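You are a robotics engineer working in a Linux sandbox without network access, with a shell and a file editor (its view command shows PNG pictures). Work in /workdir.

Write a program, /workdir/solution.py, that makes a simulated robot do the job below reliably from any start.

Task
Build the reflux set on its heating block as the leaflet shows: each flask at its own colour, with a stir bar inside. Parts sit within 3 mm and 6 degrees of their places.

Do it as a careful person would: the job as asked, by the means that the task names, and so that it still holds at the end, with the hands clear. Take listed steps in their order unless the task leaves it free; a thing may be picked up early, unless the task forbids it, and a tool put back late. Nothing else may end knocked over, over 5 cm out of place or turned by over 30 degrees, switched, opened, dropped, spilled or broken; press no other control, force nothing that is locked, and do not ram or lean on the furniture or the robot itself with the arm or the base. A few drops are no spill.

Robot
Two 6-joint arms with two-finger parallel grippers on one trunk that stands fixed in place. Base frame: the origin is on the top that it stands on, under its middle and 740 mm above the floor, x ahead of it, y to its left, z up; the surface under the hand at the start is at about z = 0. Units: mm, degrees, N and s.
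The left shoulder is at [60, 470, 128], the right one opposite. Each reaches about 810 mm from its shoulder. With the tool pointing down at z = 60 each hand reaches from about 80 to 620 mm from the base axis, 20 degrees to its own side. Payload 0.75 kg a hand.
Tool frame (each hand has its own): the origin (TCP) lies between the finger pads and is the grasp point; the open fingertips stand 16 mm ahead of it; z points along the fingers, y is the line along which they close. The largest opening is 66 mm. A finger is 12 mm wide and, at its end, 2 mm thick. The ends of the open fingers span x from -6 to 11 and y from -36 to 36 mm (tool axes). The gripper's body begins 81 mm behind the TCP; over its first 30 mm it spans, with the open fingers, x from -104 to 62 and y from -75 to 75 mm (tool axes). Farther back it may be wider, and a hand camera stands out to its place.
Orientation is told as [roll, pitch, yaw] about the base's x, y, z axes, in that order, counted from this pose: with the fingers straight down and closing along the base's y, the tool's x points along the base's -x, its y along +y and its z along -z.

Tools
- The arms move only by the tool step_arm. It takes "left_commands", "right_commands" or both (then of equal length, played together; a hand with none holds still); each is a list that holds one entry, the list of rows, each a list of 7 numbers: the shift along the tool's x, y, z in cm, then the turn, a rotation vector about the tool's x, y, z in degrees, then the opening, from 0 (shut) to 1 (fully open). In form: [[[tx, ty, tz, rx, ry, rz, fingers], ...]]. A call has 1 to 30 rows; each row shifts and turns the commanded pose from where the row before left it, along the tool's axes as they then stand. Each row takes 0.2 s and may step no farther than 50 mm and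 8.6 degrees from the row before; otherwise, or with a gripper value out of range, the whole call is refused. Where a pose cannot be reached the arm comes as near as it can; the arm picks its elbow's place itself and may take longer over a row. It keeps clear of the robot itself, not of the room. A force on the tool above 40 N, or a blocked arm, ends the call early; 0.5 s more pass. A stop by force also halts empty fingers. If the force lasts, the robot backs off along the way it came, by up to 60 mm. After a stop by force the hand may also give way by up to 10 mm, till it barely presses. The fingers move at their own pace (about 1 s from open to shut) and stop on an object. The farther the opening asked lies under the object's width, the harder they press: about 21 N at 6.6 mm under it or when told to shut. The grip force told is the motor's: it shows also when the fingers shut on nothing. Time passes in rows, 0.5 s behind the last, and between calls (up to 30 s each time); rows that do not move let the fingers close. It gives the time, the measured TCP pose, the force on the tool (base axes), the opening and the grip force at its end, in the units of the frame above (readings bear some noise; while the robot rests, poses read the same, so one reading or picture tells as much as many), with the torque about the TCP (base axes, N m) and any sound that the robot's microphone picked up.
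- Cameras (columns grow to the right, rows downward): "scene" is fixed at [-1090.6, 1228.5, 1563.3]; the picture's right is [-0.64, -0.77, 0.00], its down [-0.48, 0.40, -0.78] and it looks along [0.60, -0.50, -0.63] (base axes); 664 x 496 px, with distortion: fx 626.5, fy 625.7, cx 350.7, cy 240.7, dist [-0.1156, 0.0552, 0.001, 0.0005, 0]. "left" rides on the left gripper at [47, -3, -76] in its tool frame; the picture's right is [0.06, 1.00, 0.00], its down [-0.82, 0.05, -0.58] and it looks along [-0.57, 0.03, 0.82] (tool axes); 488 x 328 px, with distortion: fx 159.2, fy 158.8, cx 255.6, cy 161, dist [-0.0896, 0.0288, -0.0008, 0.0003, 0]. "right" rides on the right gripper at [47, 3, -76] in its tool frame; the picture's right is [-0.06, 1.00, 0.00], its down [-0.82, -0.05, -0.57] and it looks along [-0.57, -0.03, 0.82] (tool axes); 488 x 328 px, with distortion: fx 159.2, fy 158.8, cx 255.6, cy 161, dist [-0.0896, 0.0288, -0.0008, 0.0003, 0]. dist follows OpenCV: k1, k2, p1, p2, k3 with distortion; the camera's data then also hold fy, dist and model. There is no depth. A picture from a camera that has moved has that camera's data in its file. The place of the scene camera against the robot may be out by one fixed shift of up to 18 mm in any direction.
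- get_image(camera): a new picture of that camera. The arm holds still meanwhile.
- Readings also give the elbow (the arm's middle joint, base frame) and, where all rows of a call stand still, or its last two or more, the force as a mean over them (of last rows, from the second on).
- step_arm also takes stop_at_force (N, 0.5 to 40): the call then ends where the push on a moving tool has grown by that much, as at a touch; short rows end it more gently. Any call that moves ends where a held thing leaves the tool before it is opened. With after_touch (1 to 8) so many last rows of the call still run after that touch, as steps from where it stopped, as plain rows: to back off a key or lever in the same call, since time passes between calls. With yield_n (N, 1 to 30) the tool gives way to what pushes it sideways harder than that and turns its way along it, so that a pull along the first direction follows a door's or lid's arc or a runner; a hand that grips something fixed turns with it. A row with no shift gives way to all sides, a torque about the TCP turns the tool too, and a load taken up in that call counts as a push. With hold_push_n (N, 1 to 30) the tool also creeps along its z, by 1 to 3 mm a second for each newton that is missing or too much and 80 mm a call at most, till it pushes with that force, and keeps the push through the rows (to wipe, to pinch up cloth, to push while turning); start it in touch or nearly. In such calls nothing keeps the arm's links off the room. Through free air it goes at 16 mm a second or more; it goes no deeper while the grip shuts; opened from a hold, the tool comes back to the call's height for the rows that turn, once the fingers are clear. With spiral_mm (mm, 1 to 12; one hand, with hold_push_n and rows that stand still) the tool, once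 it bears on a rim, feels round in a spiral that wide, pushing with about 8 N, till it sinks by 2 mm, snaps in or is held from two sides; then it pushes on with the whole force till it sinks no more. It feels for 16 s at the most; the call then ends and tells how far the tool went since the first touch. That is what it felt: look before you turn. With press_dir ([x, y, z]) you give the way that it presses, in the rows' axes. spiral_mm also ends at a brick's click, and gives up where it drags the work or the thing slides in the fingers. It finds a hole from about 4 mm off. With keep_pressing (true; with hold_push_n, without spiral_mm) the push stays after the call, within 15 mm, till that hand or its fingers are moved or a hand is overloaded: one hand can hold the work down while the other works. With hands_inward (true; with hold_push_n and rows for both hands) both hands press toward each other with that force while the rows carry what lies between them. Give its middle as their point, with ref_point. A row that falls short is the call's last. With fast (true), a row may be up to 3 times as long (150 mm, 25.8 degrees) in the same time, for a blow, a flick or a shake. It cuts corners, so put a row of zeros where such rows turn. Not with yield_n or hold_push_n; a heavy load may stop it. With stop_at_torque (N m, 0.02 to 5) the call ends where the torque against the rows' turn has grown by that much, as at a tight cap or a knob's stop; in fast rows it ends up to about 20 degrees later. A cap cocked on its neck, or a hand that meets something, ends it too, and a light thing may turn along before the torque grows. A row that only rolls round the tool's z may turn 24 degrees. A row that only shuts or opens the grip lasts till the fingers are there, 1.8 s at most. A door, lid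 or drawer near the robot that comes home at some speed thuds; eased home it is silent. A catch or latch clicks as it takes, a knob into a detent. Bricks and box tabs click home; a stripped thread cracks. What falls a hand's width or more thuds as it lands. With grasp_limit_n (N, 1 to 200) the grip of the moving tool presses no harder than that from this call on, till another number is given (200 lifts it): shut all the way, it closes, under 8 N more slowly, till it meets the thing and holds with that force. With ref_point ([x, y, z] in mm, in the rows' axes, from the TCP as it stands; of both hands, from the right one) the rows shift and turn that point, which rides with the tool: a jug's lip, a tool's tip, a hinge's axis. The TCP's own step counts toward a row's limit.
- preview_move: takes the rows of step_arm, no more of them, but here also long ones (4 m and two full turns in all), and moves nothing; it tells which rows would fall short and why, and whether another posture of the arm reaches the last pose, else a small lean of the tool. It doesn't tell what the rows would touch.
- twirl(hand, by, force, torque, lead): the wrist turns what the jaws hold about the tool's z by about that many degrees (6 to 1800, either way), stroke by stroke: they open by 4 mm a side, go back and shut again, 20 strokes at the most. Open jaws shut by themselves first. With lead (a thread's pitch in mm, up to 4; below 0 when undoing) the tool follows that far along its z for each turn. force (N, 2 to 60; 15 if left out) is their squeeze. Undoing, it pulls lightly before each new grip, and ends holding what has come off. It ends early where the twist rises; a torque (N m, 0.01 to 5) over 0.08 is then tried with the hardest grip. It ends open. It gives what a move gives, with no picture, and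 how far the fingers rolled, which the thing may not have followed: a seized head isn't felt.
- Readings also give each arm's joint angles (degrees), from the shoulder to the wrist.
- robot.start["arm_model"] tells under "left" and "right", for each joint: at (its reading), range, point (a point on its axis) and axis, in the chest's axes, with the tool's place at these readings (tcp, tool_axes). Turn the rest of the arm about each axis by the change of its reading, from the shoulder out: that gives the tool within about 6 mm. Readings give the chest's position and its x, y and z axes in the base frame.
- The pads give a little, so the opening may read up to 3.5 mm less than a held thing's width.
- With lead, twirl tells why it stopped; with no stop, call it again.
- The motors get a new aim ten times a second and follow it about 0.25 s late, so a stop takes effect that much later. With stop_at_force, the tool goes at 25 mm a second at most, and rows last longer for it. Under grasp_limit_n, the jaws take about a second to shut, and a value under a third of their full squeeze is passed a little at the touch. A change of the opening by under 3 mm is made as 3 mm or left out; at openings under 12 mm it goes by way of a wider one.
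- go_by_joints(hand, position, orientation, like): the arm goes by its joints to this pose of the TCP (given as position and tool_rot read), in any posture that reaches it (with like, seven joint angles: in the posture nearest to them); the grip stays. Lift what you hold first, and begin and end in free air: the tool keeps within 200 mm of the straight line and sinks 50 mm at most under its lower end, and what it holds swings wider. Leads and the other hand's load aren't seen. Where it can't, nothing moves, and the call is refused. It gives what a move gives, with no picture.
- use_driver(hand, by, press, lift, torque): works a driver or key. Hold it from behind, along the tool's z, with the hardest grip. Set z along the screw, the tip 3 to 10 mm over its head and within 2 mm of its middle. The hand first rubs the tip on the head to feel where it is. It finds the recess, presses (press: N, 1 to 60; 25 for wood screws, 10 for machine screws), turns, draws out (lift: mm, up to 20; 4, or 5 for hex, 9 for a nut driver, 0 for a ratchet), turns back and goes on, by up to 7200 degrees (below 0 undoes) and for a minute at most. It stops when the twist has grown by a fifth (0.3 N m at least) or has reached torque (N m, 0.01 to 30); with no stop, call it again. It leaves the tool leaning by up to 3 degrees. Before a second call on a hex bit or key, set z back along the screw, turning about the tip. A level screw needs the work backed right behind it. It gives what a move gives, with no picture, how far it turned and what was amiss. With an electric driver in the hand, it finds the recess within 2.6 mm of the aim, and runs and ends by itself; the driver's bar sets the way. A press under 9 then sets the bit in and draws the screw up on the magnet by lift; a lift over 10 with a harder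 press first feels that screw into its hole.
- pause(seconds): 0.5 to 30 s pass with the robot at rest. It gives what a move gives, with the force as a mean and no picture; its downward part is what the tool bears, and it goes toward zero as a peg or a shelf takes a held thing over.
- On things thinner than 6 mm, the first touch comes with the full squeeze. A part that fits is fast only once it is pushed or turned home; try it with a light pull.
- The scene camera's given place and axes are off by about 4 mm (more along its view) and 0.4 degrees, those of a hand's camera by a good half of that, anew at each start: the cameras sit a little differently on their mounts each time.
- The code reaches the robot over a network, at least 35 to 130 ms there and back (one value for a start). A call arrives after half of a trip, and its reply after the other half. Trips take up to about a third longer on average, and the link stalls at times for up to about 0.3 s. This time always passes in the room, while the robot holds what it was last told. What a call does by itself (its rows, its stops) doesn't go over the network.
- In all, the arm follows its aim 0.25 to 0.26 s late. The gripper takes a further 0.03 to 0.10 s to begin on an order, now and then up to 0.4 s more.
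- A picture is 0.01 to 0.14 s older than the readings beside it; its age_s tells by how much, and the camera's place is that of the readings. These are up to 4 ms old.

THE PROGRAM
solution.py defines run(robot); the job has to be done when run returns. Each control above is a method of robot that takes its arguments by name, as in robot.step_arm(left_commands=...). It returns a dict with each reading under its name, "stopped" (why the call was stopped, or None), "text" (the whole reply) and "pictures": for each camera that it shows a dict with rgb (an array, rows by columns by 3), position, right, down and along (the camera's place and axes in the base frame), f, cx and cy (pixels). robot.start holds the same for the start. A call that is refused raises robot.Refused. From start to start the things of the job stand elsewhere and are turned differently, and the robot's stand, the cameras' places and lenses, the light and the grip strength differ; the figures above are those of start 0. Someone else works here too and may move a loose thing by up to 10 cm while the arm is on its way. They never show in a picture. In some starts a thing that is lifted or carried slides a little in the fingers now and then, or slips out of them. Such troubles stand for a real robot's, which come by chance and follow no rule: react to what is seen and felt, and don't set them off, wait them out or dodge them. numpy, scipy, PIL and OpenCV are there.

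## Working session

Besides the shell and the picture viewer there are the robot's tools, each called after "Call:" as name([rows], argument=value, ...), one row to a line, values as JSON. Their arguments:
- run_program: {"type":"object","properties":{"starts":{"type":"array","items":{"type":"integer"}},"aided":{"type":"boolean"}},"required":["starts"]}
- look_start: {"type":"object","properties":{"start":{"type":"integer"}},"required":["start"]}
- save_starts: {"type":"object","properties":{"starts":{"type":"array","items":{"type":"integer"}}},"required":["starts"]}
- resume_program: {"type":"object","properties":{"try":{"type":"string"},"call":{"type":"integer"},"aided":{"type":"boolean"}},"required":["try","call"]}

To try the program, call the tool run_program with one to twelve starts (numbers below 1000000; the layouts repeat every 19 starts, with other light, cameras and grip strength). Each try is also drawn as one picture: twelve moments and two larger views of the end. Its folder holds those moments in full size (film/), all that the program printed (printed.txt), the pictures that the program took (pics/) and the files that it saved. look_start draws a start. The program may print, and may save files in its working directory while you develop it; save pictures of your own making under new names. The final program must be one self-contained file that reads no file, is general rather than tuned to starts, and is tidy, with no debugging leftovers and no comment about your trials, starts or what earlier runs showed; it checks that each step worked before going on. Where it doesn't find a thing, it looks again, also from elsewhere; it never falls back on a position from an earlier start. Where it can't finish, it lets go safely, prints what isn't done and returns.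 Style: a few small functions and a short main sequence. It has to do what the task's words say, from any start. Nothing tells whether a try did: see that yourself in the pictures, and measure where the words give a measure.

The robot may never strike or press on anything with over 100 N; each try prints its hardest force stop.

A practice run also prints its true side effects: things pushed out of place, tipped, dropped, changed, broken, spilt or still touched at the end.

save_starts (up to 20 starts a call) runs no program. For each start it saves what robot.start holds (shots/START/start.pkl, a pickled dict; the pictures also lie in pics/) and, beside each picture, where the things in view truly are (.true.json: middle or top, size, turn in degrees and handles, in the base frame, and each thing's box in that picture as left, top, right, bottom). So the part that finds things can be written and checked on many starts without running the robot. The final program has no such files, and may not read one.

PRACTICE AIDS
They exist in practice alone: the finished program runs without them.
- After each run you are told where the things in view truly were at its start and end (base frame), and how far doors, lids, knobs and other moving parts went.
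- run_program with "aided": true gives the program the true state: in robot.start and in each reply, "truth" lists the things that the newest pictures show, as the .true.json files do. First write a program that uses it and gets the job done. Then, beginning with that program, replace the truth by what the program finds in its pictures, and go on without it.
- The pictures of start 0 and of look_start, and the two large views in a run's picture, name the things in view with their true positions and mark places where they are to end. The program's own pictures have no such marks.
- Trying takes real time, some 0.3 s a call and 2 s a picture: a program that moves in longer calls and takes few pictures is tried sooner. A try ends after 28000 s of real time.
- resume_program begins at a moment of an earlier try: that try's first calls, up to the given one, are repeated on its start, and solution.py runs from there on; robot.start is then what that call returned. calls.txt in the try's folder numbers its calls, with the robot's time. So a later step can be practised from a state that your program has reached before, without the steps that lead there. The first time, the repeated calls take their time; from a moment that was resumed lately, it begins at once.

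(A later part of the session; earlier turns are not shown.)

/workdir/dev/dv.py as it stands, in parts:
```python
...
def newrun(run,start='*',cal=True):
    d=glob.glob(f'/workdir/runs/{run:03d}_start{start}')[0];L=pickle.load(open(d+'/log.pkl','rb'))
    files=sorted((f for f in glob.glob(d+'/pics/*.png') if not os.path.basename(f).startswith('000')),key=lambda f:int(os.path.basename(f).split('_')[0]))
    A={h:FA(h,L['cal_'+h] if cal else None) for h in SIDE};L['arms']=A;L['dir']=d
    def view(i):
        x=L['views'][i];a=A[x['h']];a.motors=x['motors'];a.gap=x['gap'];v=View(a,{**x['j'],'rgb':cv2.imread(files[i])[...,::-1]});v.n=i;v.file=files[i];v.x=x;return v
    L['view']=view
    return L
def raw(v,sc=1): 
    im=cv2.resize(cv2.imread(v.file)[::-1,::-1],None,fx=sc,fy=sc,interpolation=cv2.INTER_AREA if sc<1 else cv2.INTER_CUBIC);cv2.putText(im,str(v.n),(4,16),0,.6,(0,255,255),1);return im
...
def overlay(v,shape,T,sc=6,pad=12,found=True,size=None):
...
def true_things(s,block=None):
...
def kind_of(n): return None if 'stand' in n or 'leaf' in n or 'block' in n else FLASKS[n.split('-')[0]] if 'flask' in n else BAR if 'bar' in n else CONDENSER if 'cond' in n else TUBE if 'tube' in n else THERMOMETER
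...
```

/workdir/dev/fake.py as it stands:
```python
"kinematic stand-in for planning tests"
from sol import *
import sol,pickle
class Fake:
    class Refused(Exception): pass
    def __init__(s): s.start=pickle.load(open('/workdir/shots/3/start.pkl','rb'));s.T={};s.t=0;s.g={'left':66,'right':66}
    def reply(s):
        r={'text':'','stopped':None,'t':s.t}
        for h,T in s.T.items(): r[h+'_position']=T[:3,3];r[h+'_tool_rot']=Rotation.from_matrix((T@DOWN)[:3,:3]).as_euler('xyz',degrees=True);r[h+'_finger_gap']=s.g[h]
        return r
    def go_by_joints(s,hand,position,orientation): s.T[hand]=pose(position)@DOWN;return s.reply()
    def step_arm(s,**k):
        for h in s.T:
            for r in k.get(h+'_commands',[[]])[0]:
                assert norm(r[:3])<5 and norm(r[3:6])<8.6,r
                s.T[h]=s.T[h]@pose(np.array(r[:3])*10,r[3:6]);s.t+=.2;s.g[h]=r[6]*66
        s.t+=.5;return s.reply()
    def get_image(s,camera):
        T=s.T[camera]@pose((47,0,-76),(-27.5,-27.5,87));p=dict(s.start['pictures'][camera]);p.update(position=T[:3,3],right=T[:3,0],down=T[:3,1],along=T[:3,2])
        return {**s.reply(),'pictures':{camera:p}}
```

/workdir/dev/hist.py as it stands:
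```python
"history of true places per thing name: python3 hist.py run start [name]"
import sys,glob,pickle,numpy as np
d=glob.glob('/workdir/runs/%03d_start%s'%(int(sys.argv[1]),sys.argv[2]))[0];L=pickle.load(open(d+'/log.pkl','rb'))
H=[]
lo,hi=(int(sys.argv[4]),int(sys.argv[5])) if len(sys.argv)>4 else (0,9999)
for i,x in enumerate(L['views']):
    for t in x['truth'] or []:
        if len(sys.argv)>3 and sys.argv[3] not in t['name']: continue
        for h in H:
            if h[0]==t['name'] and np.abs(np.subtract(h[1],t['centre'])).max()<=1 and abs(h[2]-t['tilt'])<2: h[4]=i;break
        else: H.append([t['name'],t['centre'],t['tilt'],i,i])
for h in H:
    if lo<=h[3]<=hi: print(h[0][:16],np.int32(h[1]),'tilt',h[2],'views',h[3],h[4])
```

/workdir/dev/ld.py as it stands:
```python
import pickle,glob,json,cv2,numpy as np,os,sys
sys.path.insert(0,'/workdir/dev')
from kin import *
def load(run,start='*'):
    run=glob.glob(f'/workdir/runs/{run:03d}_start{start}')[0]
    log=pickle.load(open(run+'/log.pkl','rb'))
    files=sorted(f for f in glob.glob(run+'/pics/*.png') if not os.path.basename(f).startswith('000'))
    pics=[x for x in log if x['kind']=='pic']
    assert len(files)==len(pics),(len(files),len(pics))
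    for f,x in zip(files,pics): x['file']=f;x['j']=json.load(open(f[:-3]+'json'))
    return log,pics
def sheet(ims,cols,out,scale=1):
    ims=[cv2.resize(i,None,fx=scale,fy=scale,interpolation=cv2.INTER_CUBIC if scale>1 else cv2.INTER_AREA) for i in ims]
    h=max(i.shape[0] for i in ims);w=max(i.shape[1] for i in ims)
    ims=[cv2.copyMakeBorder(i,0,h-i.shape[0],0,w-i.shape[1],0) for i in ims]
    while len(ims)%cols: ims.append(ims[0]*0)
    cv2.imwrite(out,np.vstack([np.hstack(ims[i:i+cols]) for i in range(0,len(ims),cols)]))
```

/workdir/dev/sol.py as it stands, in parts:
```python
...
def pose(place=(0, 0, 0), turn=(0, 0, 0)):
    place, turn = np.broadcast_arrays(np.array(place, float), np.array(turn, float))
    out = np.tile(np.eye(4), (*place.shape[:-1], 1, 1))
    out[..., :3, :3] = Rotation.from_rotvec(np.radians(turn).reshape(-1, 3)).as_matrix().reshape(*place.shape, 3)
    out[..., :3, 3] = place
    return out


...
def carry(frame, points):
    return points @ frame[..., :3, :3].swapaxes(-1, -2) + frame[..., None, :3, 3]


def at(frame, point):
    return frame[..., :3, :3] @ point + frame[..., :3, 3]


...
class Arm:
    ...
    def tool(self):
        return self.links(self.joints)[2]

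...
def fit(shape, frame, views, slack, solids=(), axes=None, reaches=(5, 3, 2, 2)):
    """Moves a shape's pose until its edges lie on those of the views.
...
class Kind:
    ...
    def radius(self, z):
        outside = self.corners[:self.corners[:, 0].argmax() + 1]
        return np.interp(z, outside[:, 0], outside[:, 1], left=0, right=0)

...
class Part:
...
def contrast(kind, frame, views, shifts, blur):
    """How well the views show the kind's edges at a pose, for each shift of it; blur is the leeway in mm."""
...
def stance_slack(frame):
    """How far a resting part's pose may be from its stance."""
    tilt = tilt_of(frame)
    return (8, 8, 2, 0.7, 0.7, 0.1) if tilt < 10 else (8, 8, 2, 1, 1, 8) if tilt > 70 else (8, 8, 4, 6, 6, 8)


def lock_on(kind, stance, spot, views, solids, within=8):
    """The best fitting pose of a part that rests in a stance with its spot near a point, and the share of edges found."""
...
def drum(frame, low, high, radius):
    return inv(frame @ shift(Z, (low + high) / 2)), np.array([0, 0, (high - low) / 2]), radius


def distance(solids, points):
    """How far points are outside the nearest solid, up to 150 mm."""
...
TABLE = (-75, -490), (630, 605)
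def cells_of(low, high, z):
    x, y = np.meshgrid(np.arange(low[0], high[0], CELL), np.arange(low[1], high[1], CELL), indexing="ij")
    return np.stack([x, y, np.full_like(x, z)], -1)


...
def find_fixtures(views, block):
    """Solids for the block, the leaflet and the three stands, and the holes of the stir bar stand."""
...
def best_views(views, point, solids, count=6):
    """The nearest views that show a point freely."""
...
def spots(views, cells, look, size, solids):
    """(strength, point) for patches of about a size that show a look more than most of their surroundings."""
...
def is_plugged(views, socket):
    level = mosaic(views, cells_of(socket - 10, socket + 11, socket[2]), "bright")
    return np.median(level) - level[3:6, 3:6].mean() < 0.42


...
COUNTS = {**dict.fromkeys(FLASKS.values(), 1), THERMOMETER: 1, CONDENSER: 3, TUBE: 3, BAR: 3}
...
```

```bash
cd /workdir; grep -v "^  loose" runs/017_start225/printed.txt | cut -c1-150 | head -75; python3 dev/hist.py 17 225 red;python3 dev/hist.py 17 225 "short"
```

```text
218 red flask left [342.49 390.82  33.48] view 62 call 140
   measure 0.67 moved [ 0.1  -0.03 -1.03]
   grasp 0.4 w 19/45 lean 40 [-0.52 -0.38 -0.77] view 64
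   last 0.67 err [ 0.1  0.2 -1.2] [ 0.24 -0.38  0.02] gap 17.9
   place 0.2 [-0.49 -0.41 -0.77] [  29.   13.   96.   37.   88. -118.] sides [[26], [18]] 22 view 65
   grip 0.76 [-0.5  -0.13  0.28] -0.5 loose 0.77 [-0.69 -0.12 -0.27] -0.9
   host 0.76 moved [ 0.33 -0.04  0.18] left [-0.5  -2.16 12.2   0.  ]
   grip 0.75 [ 0.88  0.03 -0.93] 1.3 loose 0.83 [ 0.48 -0.   -1.34] 0.4
   host 0.76 moved [ 0.4  -0.03  0.25] left [-0.82 -1.8  12.32  0.  ]
   grip 0.73 [ 1.2  -0.18 -1.18] 1.6 loose 0.77 [ 1.2  -0.18 -1.42] 1.6
   host 0.76 moved [0.44 0.08 0.31] left [ 1.22 -0.3   0.08  0.  ]
   shades [0.65 0.65 0.6  0.85 0.78]
   inspect 0.71 foot [ 0.54 -0.73  0.38] tilt 0.2
343 blue flask left [330.96 463.44  32.45] view 81 call 215
   measure 0.73 moved [ 0.11 -0.01  0.26]
   grasp 0.5 w 19/45 lean 40 [ 0.02 -0.65 -0.76] view 83
   last 0.70 err [ 0.37  0.77 -0.16] [-0.19  0.43  0.27] gap 17.9
   place 0.5 [-0.11 -0.64 -0.76] [ 38.   4. 109.  45.  55. -84.] sides [[30], [22]] 26 view 84
   grip 0.67 [-0.77 -0.08  0.5 ] -0.8 loose 0.86 [-0.75 -0.11 -1.24] -1.0
   host 0.80 moved [0.45 0.38 0.33] left [ 0.29 -2.91 -0.84  0.  ]
   shades [0.61 0.71 0.62 0.84 0.63]
   inspect 0.62 foot [ 1.16 -1.09  0.38] tilt 0.4
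414 green flask left [446.03 181.53  32.95] view 96 call 269
   measure 0.72 moved [-0.07  0.18  0.15]
   grasp 0.2 w 19/45 lean 40 [ 0.32  0.56 -0.76] view 98
   last 0.83 err [-0.78 -0.41 -0.89] [ 0.24 -0.13  0.14] gap 17.9
   place 0.2 [ 0.56  0.32 -0.77] [ 74.  32.  66. -39.  92. 106.] sides [[6], [35]] 3 view 99
   grip 0.70 [ 0.5  -0.62 -0.37] 0.6 loose 0.81 [ 0.26 -0.65 -0.55] -0.4
   host 0.89 moved [ 0.21  0.12 -0.01] left [ 1.91 -0.59  0.4   0.  ]
   shades [0.62 0.65 0.64 0.7  0.69]
   inspect 0.65 foot [ 1.41 -0.41 -0.06] tilt 0.3
481 stir bar left [127.67 322.18   4.43] view 111 call 323
   measure 1.00 moved [-0.12 -0.17 -1.09]
   grasp 7.9 w 8/34 lean 105 [-0.18  0.17 -0.97] view 113
   last 0.93 err [-0.53  0.11 -0.06] [-0.1   0.58 -0.07] gap 6.4
   place 4.1 [-0.33 -0.91  0.27] [  15.   28.  123.   94.  106. -150.] sides [[28], [23]] 25 view 114
   grip 0.23 [-0.02 -0.07  0.11] -0.4 loose 0.28 [-1.49 -0.07  0.78] 2.1
   host 0.68 moved [ 0.66  0.09 -0.29] left [-0.01  0.32 -0.42  0.  ]
   shades [0.62 0.68 0.64 0.72 0.73]
Trying again, since the stir bar is not seen in the flask.
544 stir bar left [128.31 269.08   4.17] view 124 call 368
   measure 1.00 moved [-0.4  -0.22 -0.93]
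   grasp 8.6 w 8/34 lean 85 [-0.19 -0.13 -0.97] view 126
   last 0.88 err [-0.2   0.38  0.75] [ 0.33 -0.04 -0.09] gap 6.4
   place 1.8 [ 1.    0.   -0.09] [ 82.   9. 134. -94.  81. 142.] sides [[4], [34]] 0 view 127
   grip 0.17 [-0.08 -0.02  0.17] -0.6 loose 0.45 [-0.91 -0.09 -1.85] 7.4
   host 0.12 moved [ 0.74 -0.04  0.09] left [-0.16  0.05  0.37  0.  ]
   shades [0.55 0.53 0.56 0.52 0.54]
Trying again, since the stir bar is not seen in the flask.
610 stir bar left [281.31 248.41   4.34] view 137 call 412
   measure 0.91 moved [ 0.29 -0.37 -0.33]
   grasp 11.9 w 8/16 lean 55 [-0.44 -0.37 -0.82] view 139
   last 0.65 err [ 0.47 -0.23 -0.51] [ 0.04 -0.28 -0.11] gap 6.4
   place 0.4 [-0.28 -0.77 -0.58] [  21.    2.  115.   58.   74. -113.] sides [[29], [21]] 25 view 140
   grip 0.33 [ 0.3  -0.23 -0.33] 1.1 loose 0.33 [ 1.49 -0.17 -2.63] 7.9
   host 0.10 moved [ 0.88  0.19 -0.09] left [-0.66 -0.44  0.64  0.  ]
   shades [0.61 0.66 0.64 0.71 0.69]
Trying again, since the stir bar is not seen in the flask.
792 stir bar left [232.8  219.24   4.27] view 190 call 537
   measure 1.00 moved [ 0.29  0.75 -0.2 ]
   grasp 11.0 w 8/16 lean 85 [ 0.18 -0.13 -0.97] view 192
   last 0.72 err [ 0.82 -0.36 -1.17] [ 0.39 -0.21 -1.04] gap 6.4
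   place 1.6 [ 1.   -0.   -0.09] [ 81.   8. 133. -94.  80. 142.] sides [[4], [34]] 0 view 193
   grip 0.30 [0.02 0.03 0.16] -0.4 loose 0.45 [ 0.46  0.02 -0.59] 7.7
   host 0.24 moved [ 0.63 -0.49 -0.13] left [0.02 0.22 0.73 0.  ]
   shades [0.53 0.59 0.61 0.53 0.65]
Trying again, since the stir bar is not seen in the flask.
985 stir bar right [-61.19 -48.81   3.88] view 243 call 663
   measure 0.44 moved [1.89 1.44 0.26]
   again 0.44 moved [1.89 1.44 0.26]
Trying again, since the stir bar is no longer where it was.
1128 stir bar left [-61.47 -45.55   3.67] view 285 call 752
Trying again, since the left hand cannot look there.
1133 stir bar left [-61.47 -45.55   3.67] view 285 call 753
Trying again, since the left hand cannot look there.
red-banded flask [336 388  34] tilt 0 views 0 64
red-banded flask [307 180 120] tilt 1 views 65 65
red-banded flask [309 180 122] tilt 0 views 66 67
red-banded flask [308 179  94] tilt 1 views 68 70
red-banded flask [309 182 119] tilt 2 views 69 71
red-banded flask [309 179  81] tilt 0 views 72 117
red-banded flask [311 197  84] tilt 42 views 118 284
short stir bar [121 267   4] tilt 90 views 0 126
short stir bar [121 321   4] tilt 90 views 0 113
short stir bar [275 246   4] tilt 90 views 0 139
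short stir bar [308 178 148] tilt 179 views 114 114
short stir bar [308 180 151] tilt 179 views 115 142
short stir bar [306 179 153] tilt 179 views 116 140
short stir bar [308 180 123] tilt 179 views 117 143
short stir bar [308 188  56] tilt 99 views 118 284
short stir bar [305 178 150] tilt 1 views 127 128
short stir bar [307 180 154] tilt 2 views 129 129
short stir bar [307 179 126] tilt 1 views 130 130
short stir bar [278 125  67] tilt 90 views 131 284
short stir bar [308 181 148] tilt 179 views 141 141
short stir bar [226 218   4] tilt 90 views 144 192
short stir bar [310 177 152] tilt 1 views 193 193
short stir bar [308 179 150] tilt 1 views 194 194
short stir bar [310 180 153] tilt 1 views 195 195
short stir bar [310 179 125] tilt 0 views 196 196
short stir bar [286  87  67] tilt 90 views 197 284
```

```bash
cd /workdir/dev; rm -f ../v/*.png; cat > t.py <<'E'
from dv import *
L=newrun(17,225)
ims=[raw(L['view'](i),0.8) for i in (115,116,117,118,119,120)]
cv2.imwrite('../v/a.png',np.vstack([np.hstack(ims[:3]),np.hstack(ims[3:])]))
t0,t1=L['views'][116]['t'],L['views'][119]['t']
a=L['arms']['left']
for m in L['moves']:
    if t0<=m[1]<=t1+.1:
        a.motors=m[4];print('%.1f'%m[1],m[2],a.tool[:3,3],a.tool[:3,2],m[6],m[7],m[3]-m[4])
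print([L['views'][i]['t'] for i in range(116,120)])
E
python3 t.py
```

```text
520.8 4 [319.83 195.25 153.35] [-0.33 -0.9   0.27] [5.8, -1.7, -5.3] 6.4 [-0.36 -1.62 -0.07  0.2   0.1  -0.08]
522.6 2 [322.81 195.46 142.03] [-0.34 -0.91  0.26] [-7.0, 1.7, 4.3] 6.4 [-0.36 -0.52 -0.52  0.09  0.19 -0.26]
523.9 2 [323.25 196.02 137.08] [-0.34 -0.9   0.27] [-5.9, 0.9, 3.3] 6.4 [-0.31 -0.82 -0.28  0.02  0.23 -0.  ]
525.3 2 [322.91 195.79 134.46] [-0.34 -0.9   0.26] [-5.2, 1.6, 4.6] 6.4 [-0.3  -0.63 -0.26 -0.03  0.27 -0.15]
526.7 2 [322.18 196.02 130.55] [-0.34 -0.9   0.26] [-2.9, -0.7, 4.2] 6.4 [-0.28 -0.7  -0.38 -0.14  0.3  -0.06]
528.0 2 [321.87 196.28 124.21] [-0.34 -0.9   0.26] [-5.9, 0.5, 4.4] 6.4 [-0.26 -0.77 -0.42 -0.08  0.24 -0.11]
529.0 1 [321.87 196.38 124.21] [-0.34 -0.9   0.26] [-0.8, -0.5, 0.4] 6.4 [-0.03 -1.09 -0.2   0.18  0.28  0.11]
530.4 1 [322.16 196.4  124.75] [-0.34 -0.9   0.26] [-0.7, -1.0, -0.8] 21.4 [-0.05 -1.17 -0.19 -0.05  0.05  0.2 ]
532.4 5 [338.86 237.6  112.44] [-0.34 -0.9   0.26] [-5.3, -0.5, 4.0] 21.4 [-0.16 -0.68 -0.33  0.11  0.37 -0.34]
534.1 3 [310.18 213.78 189.43] [-0.34 -0.9   0.26] [7.2, -0.4, -5.8] 65.9 [ 0.22 -1.65 -0.06  0.29  0.18  0.94]
539.1 20 [284.93 191.96 159.81] [ 0.19 -0.05 -0.98] [1.9, 0.1, -3.5] 65.9 [ 0.46 -1.2  -1.21 -0.25  0.2   0.5 ]
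[520.8, 529.0, 532.4, 539.1]
```

View /workdir/v/a.png

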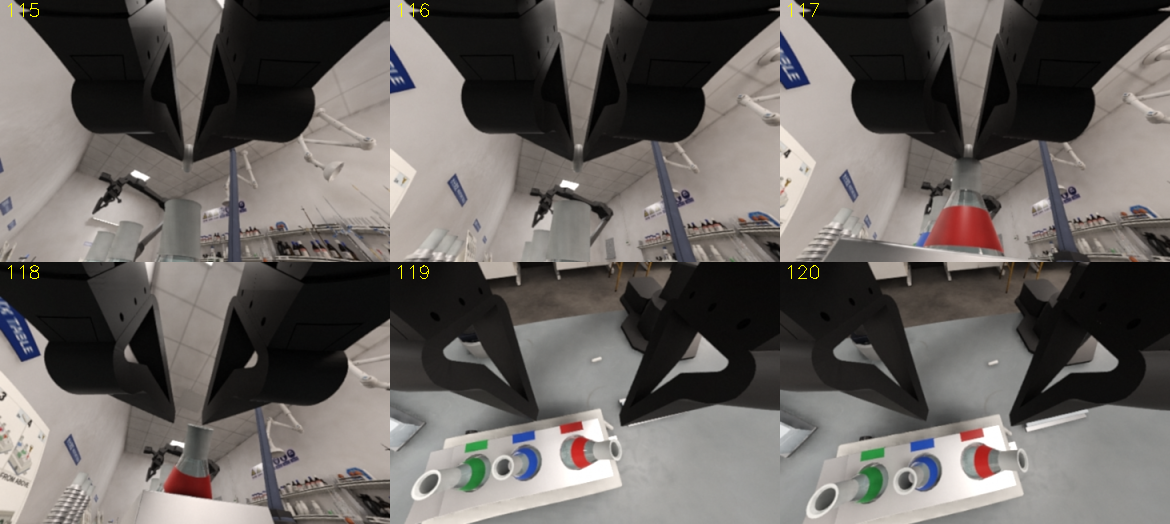

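```bash
cd /workdir; grep -v "^  loose" runs/017_start226/printed.txt | cut -c1-150 | grep -E "^[0-9]|Trying|again|aside" | head -40;  grep -v "^  loose" runs/017_start226/printed.txt | cut -c1-150 | awk '/condenser/{f=1} f' | head -24; python3 dev/hist.py 17 226 cond | head -30
```

```text
249 red flask left [349.31 264.59  33.97] view 64 call 150
358 blue flask left [305.28 420.68  34.31] view 79 call 206
   again 0.08 moved [ 0.23 -2.94  0.79]
Trying again, since the blue flask is no longer where it was.
501 blue flask left [390.64 386.14  34.05] view 121 call 294
581 green flask left [320.66 136.74  33.11] view 136 call 349
656 stir bar left [-13.68 266.62   5.78] view 151 call 404
726 stir bar left [136.75 210.06   4.54] view 164 call 450
797 stir bar left [151.26 171.15   3.03] view 177 call 495
   again 0.53 moved [-4.42 -9.46  0.84]
Trying again, since the stir bar cannot be gripped.
810 stir bar left [146.84 161.69   3.87] view 179 call 502
   again 0.55 moved [-0.07  4.27 -0.12]
Trying again, since the stir bar cannot be gripped.
825 stir bar left [146.77 165.95   3.75] view 181 call 509
   again 0.50 moved [0.2  1.52 0.69]
Trying again, since the stir bar cannot be gripped.
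836 stir bar left [146.97 167.47   4.45] view 183 call 514
   again 0.49 moved [-0.07 -0.77 -1.05]
Trying again, since the stir bar is no longer where it was.
968 stir bar left [171.49 364.69  17.46] view 225 call 601
1036 thermometer right [328.42 -79.31   8.02] view 238 call 645
1119 condenser right [ 271.97 -212.28   68.75] view 248 call 694
Trying again, since the condenser does not go into its place.
1119 condenser right [ 271.97 -212.28   68.75] view 248 call 694
   measure 0.72 moved [0.17 0.85 0.56]
   grasp 0.9 w 28/54 lean 45 [ 0.12 -0.69 -0.71] view 250
   last 0.45 err [0.38 0.18 0.58] [ 0.45  0.06 -0.12] gap 26.4
   place 0.4 [ 0.54  0.45 -0.71] [ 85.  32.  58. -35.  61.  55.] sides [[8], [2]] 4 view 251
   grip 0.20 [ 0.25 -0.09 -0.26] 0.3 loose 0.25 [2.81 0.01 6.08] -1.1
   host 0.58 moved [-1.01 -0.14 -0.46] left [ 1.89  2.48 28.79  0.  ]
   grip 0.20 [-0.57 -0.07  0.58] -0.7 loose 0.23 [ 3.44 -0.05  5.46] -0.9
   host 0.48 moved [-1.03 -0.14 -0.43] left [ 3.27  1.67 28.68  0.  ]
   grip 0.18 [ 0.21 -0.06 -0.21] 0.2 loose 0.23 [-8.71 -0.01  7.12] -8.6
   host 0.42 moved [-1.04 -0.08 -0.4 ] left [ 1.99  1.08 28.99  0.  ]
   grip 0.22 [-0.4   0.01  0.4 ] -0.5 loose 0.27 [-0.41  0.05 -0.65] 0.3
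   host 0.40 moved [-1.19 -0.13 -0.51] left [ 3.61  3.69 31.17  0.  ]
   grip 0.24 [-0.62  0.03  0.61] -0.7 loose 0.24 [-0.6   0.07  0.49] -0.4
   host 0.41 moved [-1.38 -0.15 -0.6 ] left [ 2.5   1.84 28.63  0.  ]
   grip 0.20 [-0.58 -0.04  0.55] -0.6 loose 0.23 [-6.99  0.03  5.93] -7.4
   host 0.39 moved [-1.47 -0.16 -0.55] left [ 2.3   4.69 31.72  0.  ]
   grip 0.24 [-0.32  0.07  0.31] -0.4 loose 0.25 [-6.8  -0.01  5.67] -7.2
   host 0.40 moved [-1.6  -0.21 -0.5 ] left [ 3.2   4.55 31.19  0.  ]
   grip 0.19 [-1.38  0.03  1.26] -1.5 loose 0.21 [ 5.02 -0.08 -5.42] 6.4
   host 0.40 moved [-1.74 -0.28 -0.41] left [ 2.43  2.6  30.14  0.  ]
Trying again, since the condenser does not go into its place.
Stopped, since there is no free spot for the condenser.
END t 1262.7 views 270 calls 799 real 832                                                                                                             
air condenser [ 275 -209   70] tilt 0 views 0 250
air condenser [ 274 -264   70] tilt 0 views 0 250
air condenser [ 273 -319   70] tilt 0 views 0 250
condenser stand [ 274 -264   15] tilt 0 views 0 250
air condenser [217 129 164] tilt 10 views 251 251
air condenser [ 277 -261   70] tilt 0 views 251 269
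air condenser [ 274 -316   70] tilt 0 views 251 269
air condenser [214 138 166] tilt 10 views 252 252
air condenser [217 135 172] tilt 10 views 253 253
air condenser [216 135 156] tilt 10 views 254 262
air condenser [213 133 168] tilt 8 views 255 269
air condenser [217 135 156] tilt 8 views 256 256
air condenser [216 132 169] tilt 7 views 257 257
air condenser [215 134 170] tilt 8 views 259 265
air condenser [216 136 158] tilt 9 views 260 264
air condenser [218 139 157] tilt 8 views 266 266
air condenser [216 136 169] tilt 6 views 267 267
air condenser [214 135 156] tilt 11 views 268 268
```

```bash
cd /workdir; for s in 215 216 219 220 221 222 223 224 227; do echo == $s;  grep -E "Trying|again|aside|shades|!!" runs/017_start$s/printed.txt | cut -c1-110 | sed 's/   shades//' | tr '\n' ' '; echo; done; grep -h "left \[" runs/017*/printed.txt | sed 's/.*left \[//' | awk '{ if ($3>8) n++; t++ } END {print n, t}'
```

```text
== 215
 [0.71 0.79 0.67 0.91 0.76]  [0.52 0.66 0.67 0.82 0.63]  [0.56 0.6  0.65 0.63 0.58]  [0.2  0.19 0.58 0.28 0.17]  [0.13 0.2  0.16 0.2  0.25]  [0.33 0.17 0.61 0.6  0.21] 
== 216
 [0.68 0.71 0.75 0.84 0.74]  [0.64 0.71 0.72 0.64 0.59]  [0.56 0.66 0.75 0.62 0.59]  [0.59 0.23 0.71 0.55 0.22]  [0.3  0.28 0.27 0.31 0.24]  [0.22 0.23 0.2  0.19 0.27] 
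== 219
 [0.74 0.79 0.78 0.94 0.78]    again 0.05 moved [11.64 -7.72  0.62] Trying again, since the blue flask is no longer where it was.  [0.56 0.71 0.66 0.76 0.69]  [0.68 0.73 0.81 0.68 0.68]  [0.25 0.46 0.21 0.22 0.29]  [0.43 0.21 0.69 0.6  0.21]  [0.65 0.21 0.68 0.7  0.63]    again 0.41 moved [-0.15  0.59 -0.53] 
== 220
 [0.72 0.74 0.66 0.86 0.74]    again 0.03 moved [-3.89 -3.96  2.1 ] Trying again, since the blue flask is no longer where it was.  [0.67 0.78 0.74 0.7  0.64]  [0.64 0.7  0.75 0.66 0.6 ]  [0.26 0.26 0.29 0.2  0.26]  [0.34 0.41 0.27 0.27 0.35]  [0.24 0.36 0.2  0.21 0.2 ]    again 0.38 moved [-1.59  0.52 -3.7 ] 
== 221
 [0.72 0.74 0.64 0.86 0.72]  [0.65 0.71 0.71 0.68 0.71]  [0.65 0.7  0.71 0.68 0.74]  [0.32 0.38 0.39 0.25 0.31]  [0.28 0.3  0.29 0.24 0.26]  [0.23 0.26 0.35 0.22 0.28] 
== 222
 [0.6  0.58 0.57 0.73 0.67]  [0.53 0.67 0.59 0.82 0.66]  [0.58 0.66 0.65 0.54 0.57]  [0.31 0.25 0.33 0.29 0.28]  [0.23 0.2  0.21 0.2  0.29]  [0.28 0.68 0.25 0.19 0.43] 
== 223
 [0.59 0.64 0.65 0.74 0.7 ]  [0.61 0.75 0.75 0.61 0.59]  [0.56 0.69 0.74 0.57 0.57]  [0.2  0.19 0.17 0.37 0.25]  [0.22 0.36 0.53 0.26 0.21]  [0.36 0.32 0.29 0.28 0.38] 
== 224
 [0.66 0.83 0.63 0.82 0.63]  [0.72 0.79 0.73 0.71 0.71]  [0.67 0.67 0.69 0.69 0.75]  [0.26 0.3  0.24 0.26 0.38]  [0.25 0.29 0.24 0.32 0.34]  [0.31 0.44 0.27 0.33 0.53]    again 0.41 moved [-0.19 -0.13  0.41] 
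== 227
 [0.65 0.61 0.63 0.82 0.73]  [0.61 0.73 0.71 0.59 0.61]  [0.54 0.61 0.59 0.5  0.55]  [0.27 0.27 0.33 0.22 0.22]  [0.26 0.44 0.23 0.21 0.23]  [0.25 0.25 0.18 0.23 0.24] 
27 257
```

```bash
cd /workdir/dev; rm -f ../v/*.png; for s in 219 220 226; do python3 hist.py 17 $s blue | head -2; grep -m2 "blue flask left" ../runs/017_start$s/printed.txt; done; python3 hist.py 16 213 therm | head -2; cat > t.py <<'E'
from dv import *
L=newrun(17,226)
ims=[raw(L['view'](i),0.85) for i in (249,250,251,252,253,254)]
cv2.imwrite('../v/a.png',np.vstack([np.hstack(ims[:3]),np.hstack(ims[3:])]))
t0,t1=L['views'][250]['t'],L['views'][253]['t']
a=L['arms']['right']
for m in L['moves']:
    if t0<=m[1]<=t1+.1:
        a.motors=m[4];print('%.1f'%m[1],m[2],a.tool[:3,3],a.tool[:3,2],m[6],m[7])
E
python3 t.py
```

```text
blue-banded flas [538 321  34] tilt 0 views 0 76
blue-banded flas [599 356  34] tilt 0 views 77 121
345 blue flask left [544.41 318.14  33.64] view 77 call 199
479 blue flask left [606.3  353.18  33.26] view 119 call 290
blue-banded flas [266 486  34] tilt 0 views 0 74
blue-banded flas [327 486  34] tilt 0 views 75 119
344 blue flask left [266.49 489.16  33.36] view 75 call 198
487 blue flask left [328.89 489.04  33.36] view 117 call 286
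blue-banded flas [302 425  34] tilt 0 views 0 78
blue-banded flas [388 391  34] tilt 0 views 79 123
358 blue flask left [305.28 420.68  34.31] view 79 call 206
501 blue flask left [390.64 386.14  34.05] view 121 call 294
dial thermometer [ 302 -378    9] tilt 77 views 0 132
dial thermometer [ 347 -398    9] tilt 77 views 133 177
1148.2 2 [ 268.58 -192.56   99.31] [ 0.12 -0.69 -0.72] [4.3, 11.8, -2.4] 54.0
1150.0 2 [ 269.24 -199.67   92.23] [ 0.12 -0.69 -0.72] [4.6, 10.5, -2.4] 54.0
1151.5 2 [ 270.31 -204.29   87.63] [ 0.12 -0.69 -0.72] [4.0, 10.2, -1.8] 54.0
1153.0 2 [ 271.19 -209.12   83.54] [ 0.12 -0.69 -0.72] [2.1, 6.5, -1.8] 54.0
1154.4 2 [ 271.38 -209.32   83.53] [ 0.12 -0.69 -0.72] [2.3, 6.6, -0.2] 54.0
1156.1 1 [ 271.58 -209.62   83.63] [ 0.12 -0.69 -0.72] [2.5, 6.5, -0.5] 26.4
1158.1 5 [ 271.57 -208.55  117.93] [ 0.12 -0.68 -0.72] [-0.5, -0.9, -5.3] 26.4
1161.3 10 [235.25 -41.86 297.  ] [ 0.65 -0.24 -0.72] [-1.0, -14.0, -8.1] 26.5
1163.6 6 [206.55 123.03 210.48] [ 0.67  0.24 -0.71] [-0.7, -20.8, -6.7] 26.5
1165.9 5 [206.04 124.48 292.71] [ 0.45  0.53 -0.72] [1.9, 19.8, 6.5] 26.5
1168.1 6 [210.33 125.31 211.45] [ 0.13  0.69 -0.71] [3.3, 16.1, 2.2] 26.5
1169.8 2 [210.23 123.69 250.78] [ 0.12  0.69 -0.71] [-0.9, 0.2, -5.9] 26.5
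1172.1 6 [207.76 124.28 220.58] [ 0.54  0.46 -0.7 ] [0.0, -11.4, -2.2] 26.4
```

View /workdir/v/a.png

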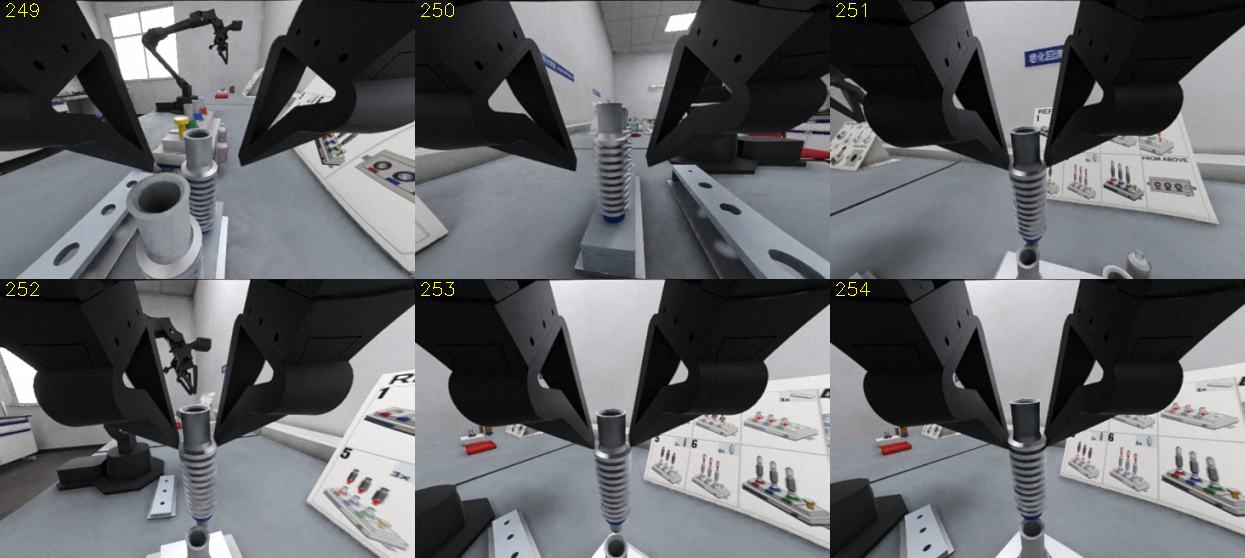

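```bash
cd /workdir/dev; cat > slides.py <<'E'
"true centre of the load against where the program thinks it is, per carry"
from dv import *
import sys
KN={k.name:k for k in COUNTS}
def offset(L):
    B=L['block'];d=[]
    for t in L['views'][-1]['truth']+[t for x in L['views'] for t in x['truth'] or []]:
        if 'thermo' in t['name'] and t['centre'][2]==69: return at(B,(0,-120,68))-t['centre']
    return np.zeros(3)
for run in map(int,sys.argv[1:]):
  for d in sorted(glob.glob('/workdir/runs/%03d_start*'%run)):
    s=d.split('start')[1];L=newrun(run,s);off=offset(L);prev=None;out=[]
    for i,x in enumerate(L['views']):
        if not x['load']: prev=None;continue
        a=L['arms'][x['h']];a.motors=x['motors'];k=KN[x['load']];F=a.tool@x['grip'];c=at(F,k.middle)-off
        ts=[t for t in x['truth'] if kind_of(t['name']) is k]
        if not ts: continue
        t=min(ts,key=lambda t:norm(t['centre']-c));e=t['centre']-c
        if prev is None:
            tl=min(t['tilt'],180-t['tilt'])
            if norm(e)>4.5 or tl>5: print(s,i,k.name,e.round(1),'tilt',tl)
            out.append(norm(e))
        prev=i
    print(s,'n',len(out),'median %.1f'%np.median(out))
E
python3 slides.py 16 17
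```

```text
209 n 13 median 0.8
210 n 14 median 1.4
211 n 13 median 2.4
213 n 14 median 1.4
215 n 13 median 2.0
216 n 13 median 1.2
217 n 9 median 1.0
219 231 guard tube [ 0.5 -4.9 -1.8] tilt 1
219 n 13 median 1.8
220 n 13 median 1.4
221 n 13 median 1.2
222 n 13 median 1.9
223 n 13 median 1.8
224 n 13 median 1.8
225 65 red flask [-7.2 -2.6  0.8] tilt 1
225 84 blue flask [-7.1 -1.8  2. ] tilt 1
225 99 green flask [-8.5 -3.3  0.9] tilt 1
225 114 stir bar [-8.7 -2.3  0.7] tilt 1
225 127 stir bar [-10.1  -1.1   1.6] tilt 1
225 140 stir bar [-7.8 -3.2 -0.3] tilt 1
225 193 stir bar [-7.3 -3.2  0.3] tilt 1
225 n 7 median 8.4
226 228 stir bar [ 0.4  0.7 -0.4] tilt 12
226 251 condenser [  6.1   2.3 -33.3] tilt 10
226 n 8 median 1.8
227 n 13 median 1.4
```

```bash
cd /workdir; grep -E "^[0-9]|grip |left \[" runs/017_start226/printed.txt | cut -c1-110 | head -34; cd dev; cat > t.py <<'E'
from dv import *
import collections
D=collections.defaultdict(list)
for f in sorted(glob.glob('/workdir/runs/01[67]_start*/printed.txt')):
    k=None
    for l in open(f):
        w=l.split()
        if l[0].isdigit(): k=w[2] if w[2] in('flask','bar','tube') else w[1];first=True;lean=0
        elif w[0]=='grasp': lean=int(w[5])
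        elif w[0]=='last': D[k,'last'].append(float(w[1]))
        elif w[0]=='measure': D[k,'measure'].append(float(w[1]))
        elif w[0]=='inspect': D[k,'inspect'].append(float(w[1]))
        elif w[0]=='grip' and first: D[k,'grip'].append(float(w[1]));D[k,'loose'].append(float(l.split('loose')[1].split()[0]))
        elif w[0]=='host' and first:
            first=False;D[k,'host'].append(float(w[1]));D[k,'miss'].append(float(l.split('left [')[1].split()[2])>6)
for k in sorted(D):
    if k[1]=='miss': print(k,sum(D[k]),len(D[k]))
    else: print(k,np.sort(D[k])[:7],np.median(D[k]))
E
python3 t.py
```

```text
249 red flask left [349.31 264.59  33.97] view 64 call 150
   grip 0.67 [-1.01 -0.04  0.65] -1.1 loose 0.71 [-1.02 -0.05 -0.07] -1.1
   host 0.82 moved [0.13 0.14 0.72] left [-0.38 -1.31 -0.01  0.  ]
358 blue flask left [305.28 420.68  34.31] view 79 call 206
501 blue flask left [390.64 386.14  34.05] view 121 call 294
   grip 0.64 [-0.78 -0.16  0.56] -0.9 loose 0.74 [-0.26 -0.2  -0.62] 0.1
   host 0.84 moved [-0.17  0.15  0.6 ] left [-1.8  -2.22  0.66  0.  ]
581 green flask left [320.66 136.74  33.11] view 136 call 349
   grip 0.67 [-1.58 -0.09  1.33] -2.0 loose 0.69 [-2.53 -0.08  0.96] -3.9
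   host 0.84 moved [ 0.46 -0.27 -0.23] left [ 1.42 -0.11  0.37  0.  ]
656 stir bar left [-13.68 266.62   5.78] view 151 call 404
   grip 0.17 [-0.04  0.07 -0.26] -0.9 loose 0.33 [-0.21  0.06 -2.29] -8.4
   host 0.69 moved [-0.82  0.07 -1.01] left [-0.12 -0.01 -0.49  0.  ]
726 stir bar left [136.75 210.06   4.54] view 164 call 450
   grip 0.12 [-0.02  0.08  0.03] -0.1 loose 0.12 [6.23 0.06 3.2 ] -0.1
   host 0.66 moved [0.25 0.32 0.18] left [-0.59  0.15  0.13  0.  ]
797 stir bar left [151.26 171.15   3.03] view 177 call 495
810 stir bar left [146.84 161.69   3.87] view 179 call 502
825 stir bar left [146.77 165.95   3.75] view 181 call 509
836 stir bar left [146.97 167.47   4.45] view 183 call 514
968 stir bar left [171.49 364.69  17.46] view 225 call 601
   grip 0.23 [ 0.38  0.1  -0.25] 1.3 loose 0.25 [ 3.93  0.09 -1.8 ] 8.6
   host 0.63 moved [-0.43  0.26  0.12] left [ 1.44  0.33 -0.62  0.  ]
1036 thermometer right [328.42 -79.31   8.02] view 238 call 645
   grip 0.69 [-0.09 -0.27  0.33] -0.4 loose 0.69 [ 0.01 -0.24  0.16] -0.8
   host 0.91 moved [-0.15  0.17 -0.16] left [0.07 1.27 0.81 0.  ]
1119 condenser right [ 271.97 -212.28   68.75] view 248 call 694
   grip 0.20 [ 0.25 -0.09 -0.26] 0.3 loose 0.25 [2.81 0.01 6.08] -1.1
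   host 0.58 moved [-1.01 -0.14 -0.46] left [ 1.89  2.48 28.79  0.  ]
   grip 0.20 [-0.57 -0.07  0.58] -0.7 loose 0.23 [ 3.44 -0.05  5.46] -0.9
   host 0.48 moved [-1.03 -0.14 -0.43] left [ 3.27  1.67 28.68  0.  ]
   grip 0.18 [ 0.21 -0.06 -0.21] 0.2 loose 0.23 [-8.71 -0.01  7.12] -8.6
   host 0.42 moved [-1.04 -0.08 -0.4 ] left [ 1.99  1.08 28.99  0.  ]
   grip 0.22 [-0.4   0.01  0.4 ] -0.5 loose 0.27 [-0.41  0.05 -0.65] 0.3
('bar', 'grip') [0.07 0.12 0.12 0.12 0.12 0.15 0.15] 0.28
('bar', 'host') [0.1  0.12 0.24 0.47 0.48 0.49 0.49] 0.66
('bar', 'last') [0.4  0.42 0.42 0.55 0.57 0.57 0.65] 0.85
('bar', 'loose') [0.12 0.17 0.25 0.28 0.3  0.3  0.33] 0.42
('bar', 'measure') [0.1  0.35 0.44 0.5  0.53 0.63 0.65] 0.96
('bar', 'miss') 0 49
('condenser', 'grip') [0.2  0.24 0.32 0.42 0.5  0.54 0.58] 0.745
('condenser', 'host') [0.4  0.48 0.5  0.52 0.56 0.56 0.57] 0.62
('condenser', 'inspect') [0.57 0.58 0.58 0.6  0.61 0.62 0.62] 0.68
('condenser', 'last') [0.25 0.3  0.33 0.38 0.4  0.4  0.4 ] 0.45
('condenser', 'loose') [0.25 0.42 0.5  0.54 0.68 0.68 0.7 ] 0.835
('condenser', 'measure') [0.23 0.4  0.4  0.47 0.48 0.52 0.52] 0.66
('condenser', 'miss') 4 42
('flask', 'grip') [0.38 0.45 0.47 0.49 0.51 0.52 0.54] 0.67
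('flask', 'host') [0.72 0.76 0.78 0.8  0.8  0.8  0.8 ] 0.86
('flask', 'inspect') [0.57 0.62 0.62 0.62 0.62 0.63 0.63] 0.69
('flask', 'last') [0.63 0.65 0.65 0.67 0.67 0.68 0.7 ] 0.785
('flask', 'loose') [0.66 0.69 0.69 0.71 0.71 0.71 0.71] 0.77
('flask', 'measure') [0.02 0.03 0.08 0.54 0.61 0.65 0.65] 0.72
('flask', 'miss') 7 48
('thermometer', 'grip') [0.41 0.45 0.45 0.46 0.46 0.5  0.53] 0.54
('thermometer', 'host') [0.69 0.75 0.78 0.79 0.79 0.8  0.8 ] 0.83
('thermometer', 'inspect') [0.59 0.61 0.63 0.65 0.67 0.67 0.69] 0.69
('thermometer', 'last') [0.58 0.58 0.59 0.59 0.6  0.61 0.69] 0.7
('thermometer', 'loose') [0.45 0.5  0.6  0.67 0.69 0.69 0.7 ] 0.7
('thermometer', 'measure') [0.   0.62 0.62 0.63 0.64 0.68 0.69] 0.7
('thermometer', 'miss') 7 15
('tube', 'grip') [0.25 0.3  0.32 0.37 0.37 0.4  0.4 ] 0.52
('tube', 'host') [0.   0.   0.5  0.53 0.55 0.55 0.55] 0.66
('tube', 'inspect') [0.51 0.58 0.58 0.59 0.59 0.6  0.61] 0.67
('tube', 'last') [0.58 0.6  0.62 0.63 0.65 0.65 0.66] 0.73
('tube', 'loose') [0.26 0.42 0.43 0.47 0.53 0.57 0.58] 0.65
('tube', 'measure') [0.34 0.36 0.38 0.43 0.44 0.45 0.48] 0.61
('tube', 'miss') 1 41
```

```bash
cd /workdir/dev; rm -f ../v/*.png; cat > t.py <<'E'
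from dv import *
KN={k.name:k for k in COUNTS};C=[]
for f in sorted(glob.glob('/workdir/runs/01[67]_start*/printed.txt')):
    run,s=int(f.split('/')[3][:3]),f.split('start')[1][:3]
    for l in open(f):
        w=l.split()
        if l[0].isdigit():
            name=l.split(' left ')[0].split(' right ')[0].split(' ',1)[1];c=np.array(l.split('[')[1].split(']')[0].split(),float);i=int(w[w.index('view')+1])
        elif w[0]=='measure' and name=='guard tube' and float(w[1])<.46: C.append((run,s,name,c,i,float(w[1])));C.append((run,s,name,c,i+1,float(w[1])))
        elif w[0]=='last' and name=='condenser' and float(w[1])<.39: C.append((run,s,name,c,i+2,float(w[1])))
ims=[]
for run,s,name,c,i,sh in C:
    L=newrun(run,s);v=L['view'](i);k=KN[name];st=k.stances[0] if c[2]<20 else k.stances[1]
    F=pose(c)@pose((0,0,-k.length/2)) if c[2]>20 else lock_on(k,st,c,[v],[],16)[0]
    F,q=fit(k,F,[v],stance_slack(F));o=overlay(v,k,F,size=250,found=False);im=np.zeros((250,170,3),np.uint8);o=o[:250,:170];im[:o.shape[0],:o.shape[1]]=o
    cv2.putText(im,f'{s} {i} {q:.2f}',(2,14),0,.5,(0,255,255),1);ims.append(im)
ims=ims[:16];ims+=[ims[0]*0]*(16-len(ims))
cv2.imwrite('../v/a.png',np.vstack([np.hstack(ims[:8]),np.hstack(ims[8:])]))
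E
python3 t.py
```

```text
(no output)
```

View /workdir/v/a.png

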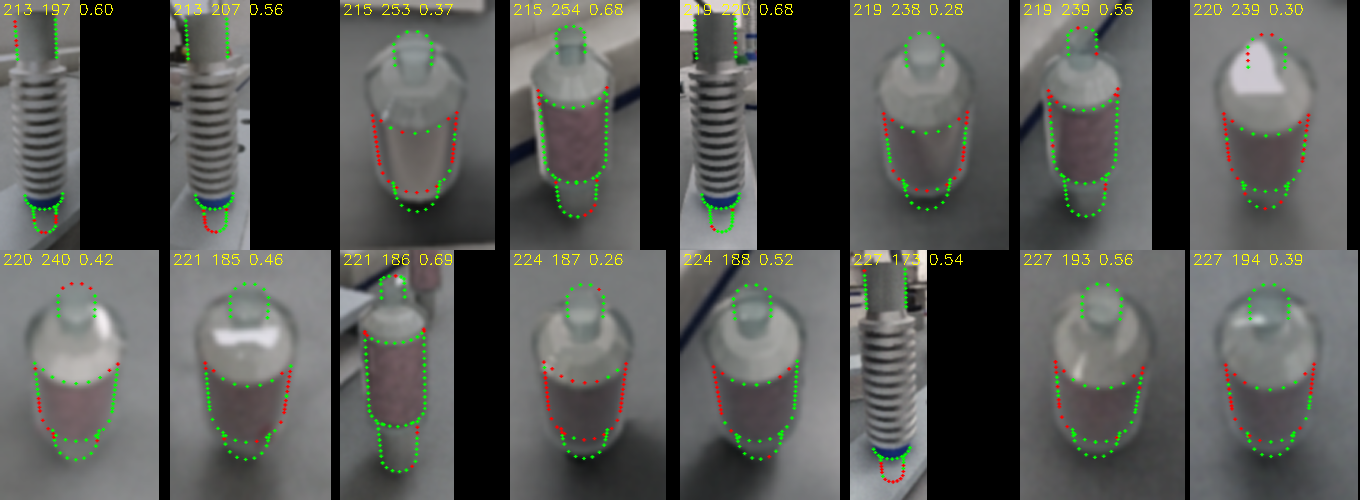

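```bash
cd /workdir
cat par.sh; cat dev/t_detect.py; cat dev/tb.py | head -30
```

```text
#!/bin/sh
export OMP_NUM_THREADS=1 OPENBLAS_NUM_THREADS=1; cd /workdir/dev
python3 $1 0 1 2 3 4 5 6 7 8 9 > /tmp/o1 2>&1 &
python3 $1 10 11 12 13 14 15 16 17 18 > /tmp/o2 2>&1; wait; cat /tmp/o1 /tmp/o2
from dv import *
import sys
for s in map(int,sys.argv[1:]):
    L=layout(s);V=L['V'];B=L['block'];T=true_things(s,B);D=dict(T);t=time.time();o=[]
    FX,so=find_fixtures(V,B);parts=[]
    for k,cnt in [*((f,1) for f in FLASKS.values()),(THERMOMETER,1),(CONDENSER,3),(TUBE,3),(BAR,3)]:
        R=search(k,cnt,V,FX+[x for p in parts for x in p.solids()],so);parts+=R;tr=[F[:3,3] for n,F in T if kind_of(n) is k]
        d=[min(norm(p.middle-x) for x in tr) for p in R]
        o.append(k.name[:3]+' '+' '.join('%d%s'%(p.share*100,'' if e<4 else '!%.0f'%e) for p,e in zip(R,d))+' MISS'*(cnt-len(R)))
    pickle.dump((B,FX,so,[(p.kind.name,p.frame) for p in parts]),open(f'/workdir/dev/bench/bench{s}.pk','wb'))
    print(s,' | '.join(o),'%.0fs'%(time.time()-t),flush=True)
"bench from cache with a kinematic fake"
from fake import *
import time,os,json
np.set_printoptions(precision=2,suppress=True,linewidth=190)
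KINDS={k.name:k for k in [*FLASKS.values(),BAR,THERMOMETER,CONDENSER,TUBE]}
def bench(s):
    b=Bench(Fake());b.block,b.fixtures,b.sockets,P=pickle.load(open(f'/workdir/dev/bench/bench{s}.pk','rb'))
    b.fixtures=ROBOT+[box(b.block,*c) for c in BLOCK_BULK]+b.fixtures[-7:];b.loose=[Part(KINDS[n],f) for n,f in P]
    for a in b.arms: a.bias*=0;a.motors=a.aim=parking(a);b.arms[0].robot.T[a.name]=a.tool
    return b
STEPS=[(FLASKS[c],WELLS[c],46) for c in('green','blue','red')]+[(BAR,y,111) for y in(-68,0,68)]+[(THERMOMETER,-120,37)]+[(k,y,z) for k,z in((CONDENSER,94),(TUBE,195)) for y in(68,0,-68)]
```

```bash
cd /workdir/dev; cat > cands.py <<'E'
"all search candidates with features, real or not"
from dv import *
import sys
SETS=[(10,190+s) for s in range(10)]+[(11,190+s) for s in range(10,19)]+[(16,s) for s in (209,210,211,213)]+[(17,s) for s in (215,216,217,219,220,221,222,223,224,225,226,227)]
def load_set(run,start):
    L=newrun(run,start);n=len(L['views'])
    if run>11: n=int([l for l in open(L['dir']+'/printed.txt') if l[0].isdigit()][0].split('view')[1].split()[0])
    L['V']=[L['view'](i) for i in range(n)];return L
if __name__=='__main__':
  for run,start in SETS[int(sys.argv[1])::2]:
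    L=load_set(run,start);V=L['V'];B=L['block'];T=true_things(start,B);FX,so=find_fixtures(V,B);out=[]
    for k,cnt in COUNTS.items():
        tr=[F[:3,3] for n,F in T if kind_of(n) is k]
        others=[drum(F,-kind_of(n).length/2,kind_of(n).length/2,kind_of(n).width/2) for n,F in T if kind_of(n) not in (None,k)]
        for si,st in enumerate(k.stances):
            tilt,foot,look,z=st
            if look=='socket': seen=[(0,x) for x in so if is_plugged(V,x)]
            else: seen=sorted(spots(V,cells_of(*TABLE,foot+z*np.cos(np.radians(tilt))),look,10 if look=='dark' else k.width,FX),key=lambda p:-p[0])
            for rank,(strength,spot) in enumerate(seen[:cnt+(9 if tilt==0 else 3)]):
                near=best_views(V,spot,FX)
                if len(near)<2: continue
                F,share=lock_on(k,st,spot,near,FX,4+k.radius(z));p=Part(k,F)
                pen=(k.balls[:,3]-distance(FX,carry(F,k.balls[:,:3]))).max();pen2=(k.balls[:,3]-distance(others,carry(F,k.balls[:,:3]))).max()
                out.append(dict(run=run,start=start,kind=k.name,st=si,rank=rank,strength=strength,F=F,share=share,pen=pen,pen2=pen2,d=min(norm(p.middle-x) for x in tr),con=contrast(k,F,near,np.zeros((1,3)),.8)[0],views=[v.n for v in near]))
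    pickle.dump(out,open(f'/workdir/dev/bench/cand_{run}_{start}.pk','wb'));print(run,start,len(out),flush=True)
E
export OMP_NUM_THREADS=1 OPENBLAS_NUM_THREADS=1; (python3 cands.py 0 > /tmp/o1 2>&1 & python3 cands.py 1 > /tmp/o2 2>&1; wait); tail -3 /tmp/o1 /tmp/o2
```

```text
Still running in the background as job /tmp/bash_jobs.1000/7a6587f8fee1 (pid 5188).
```

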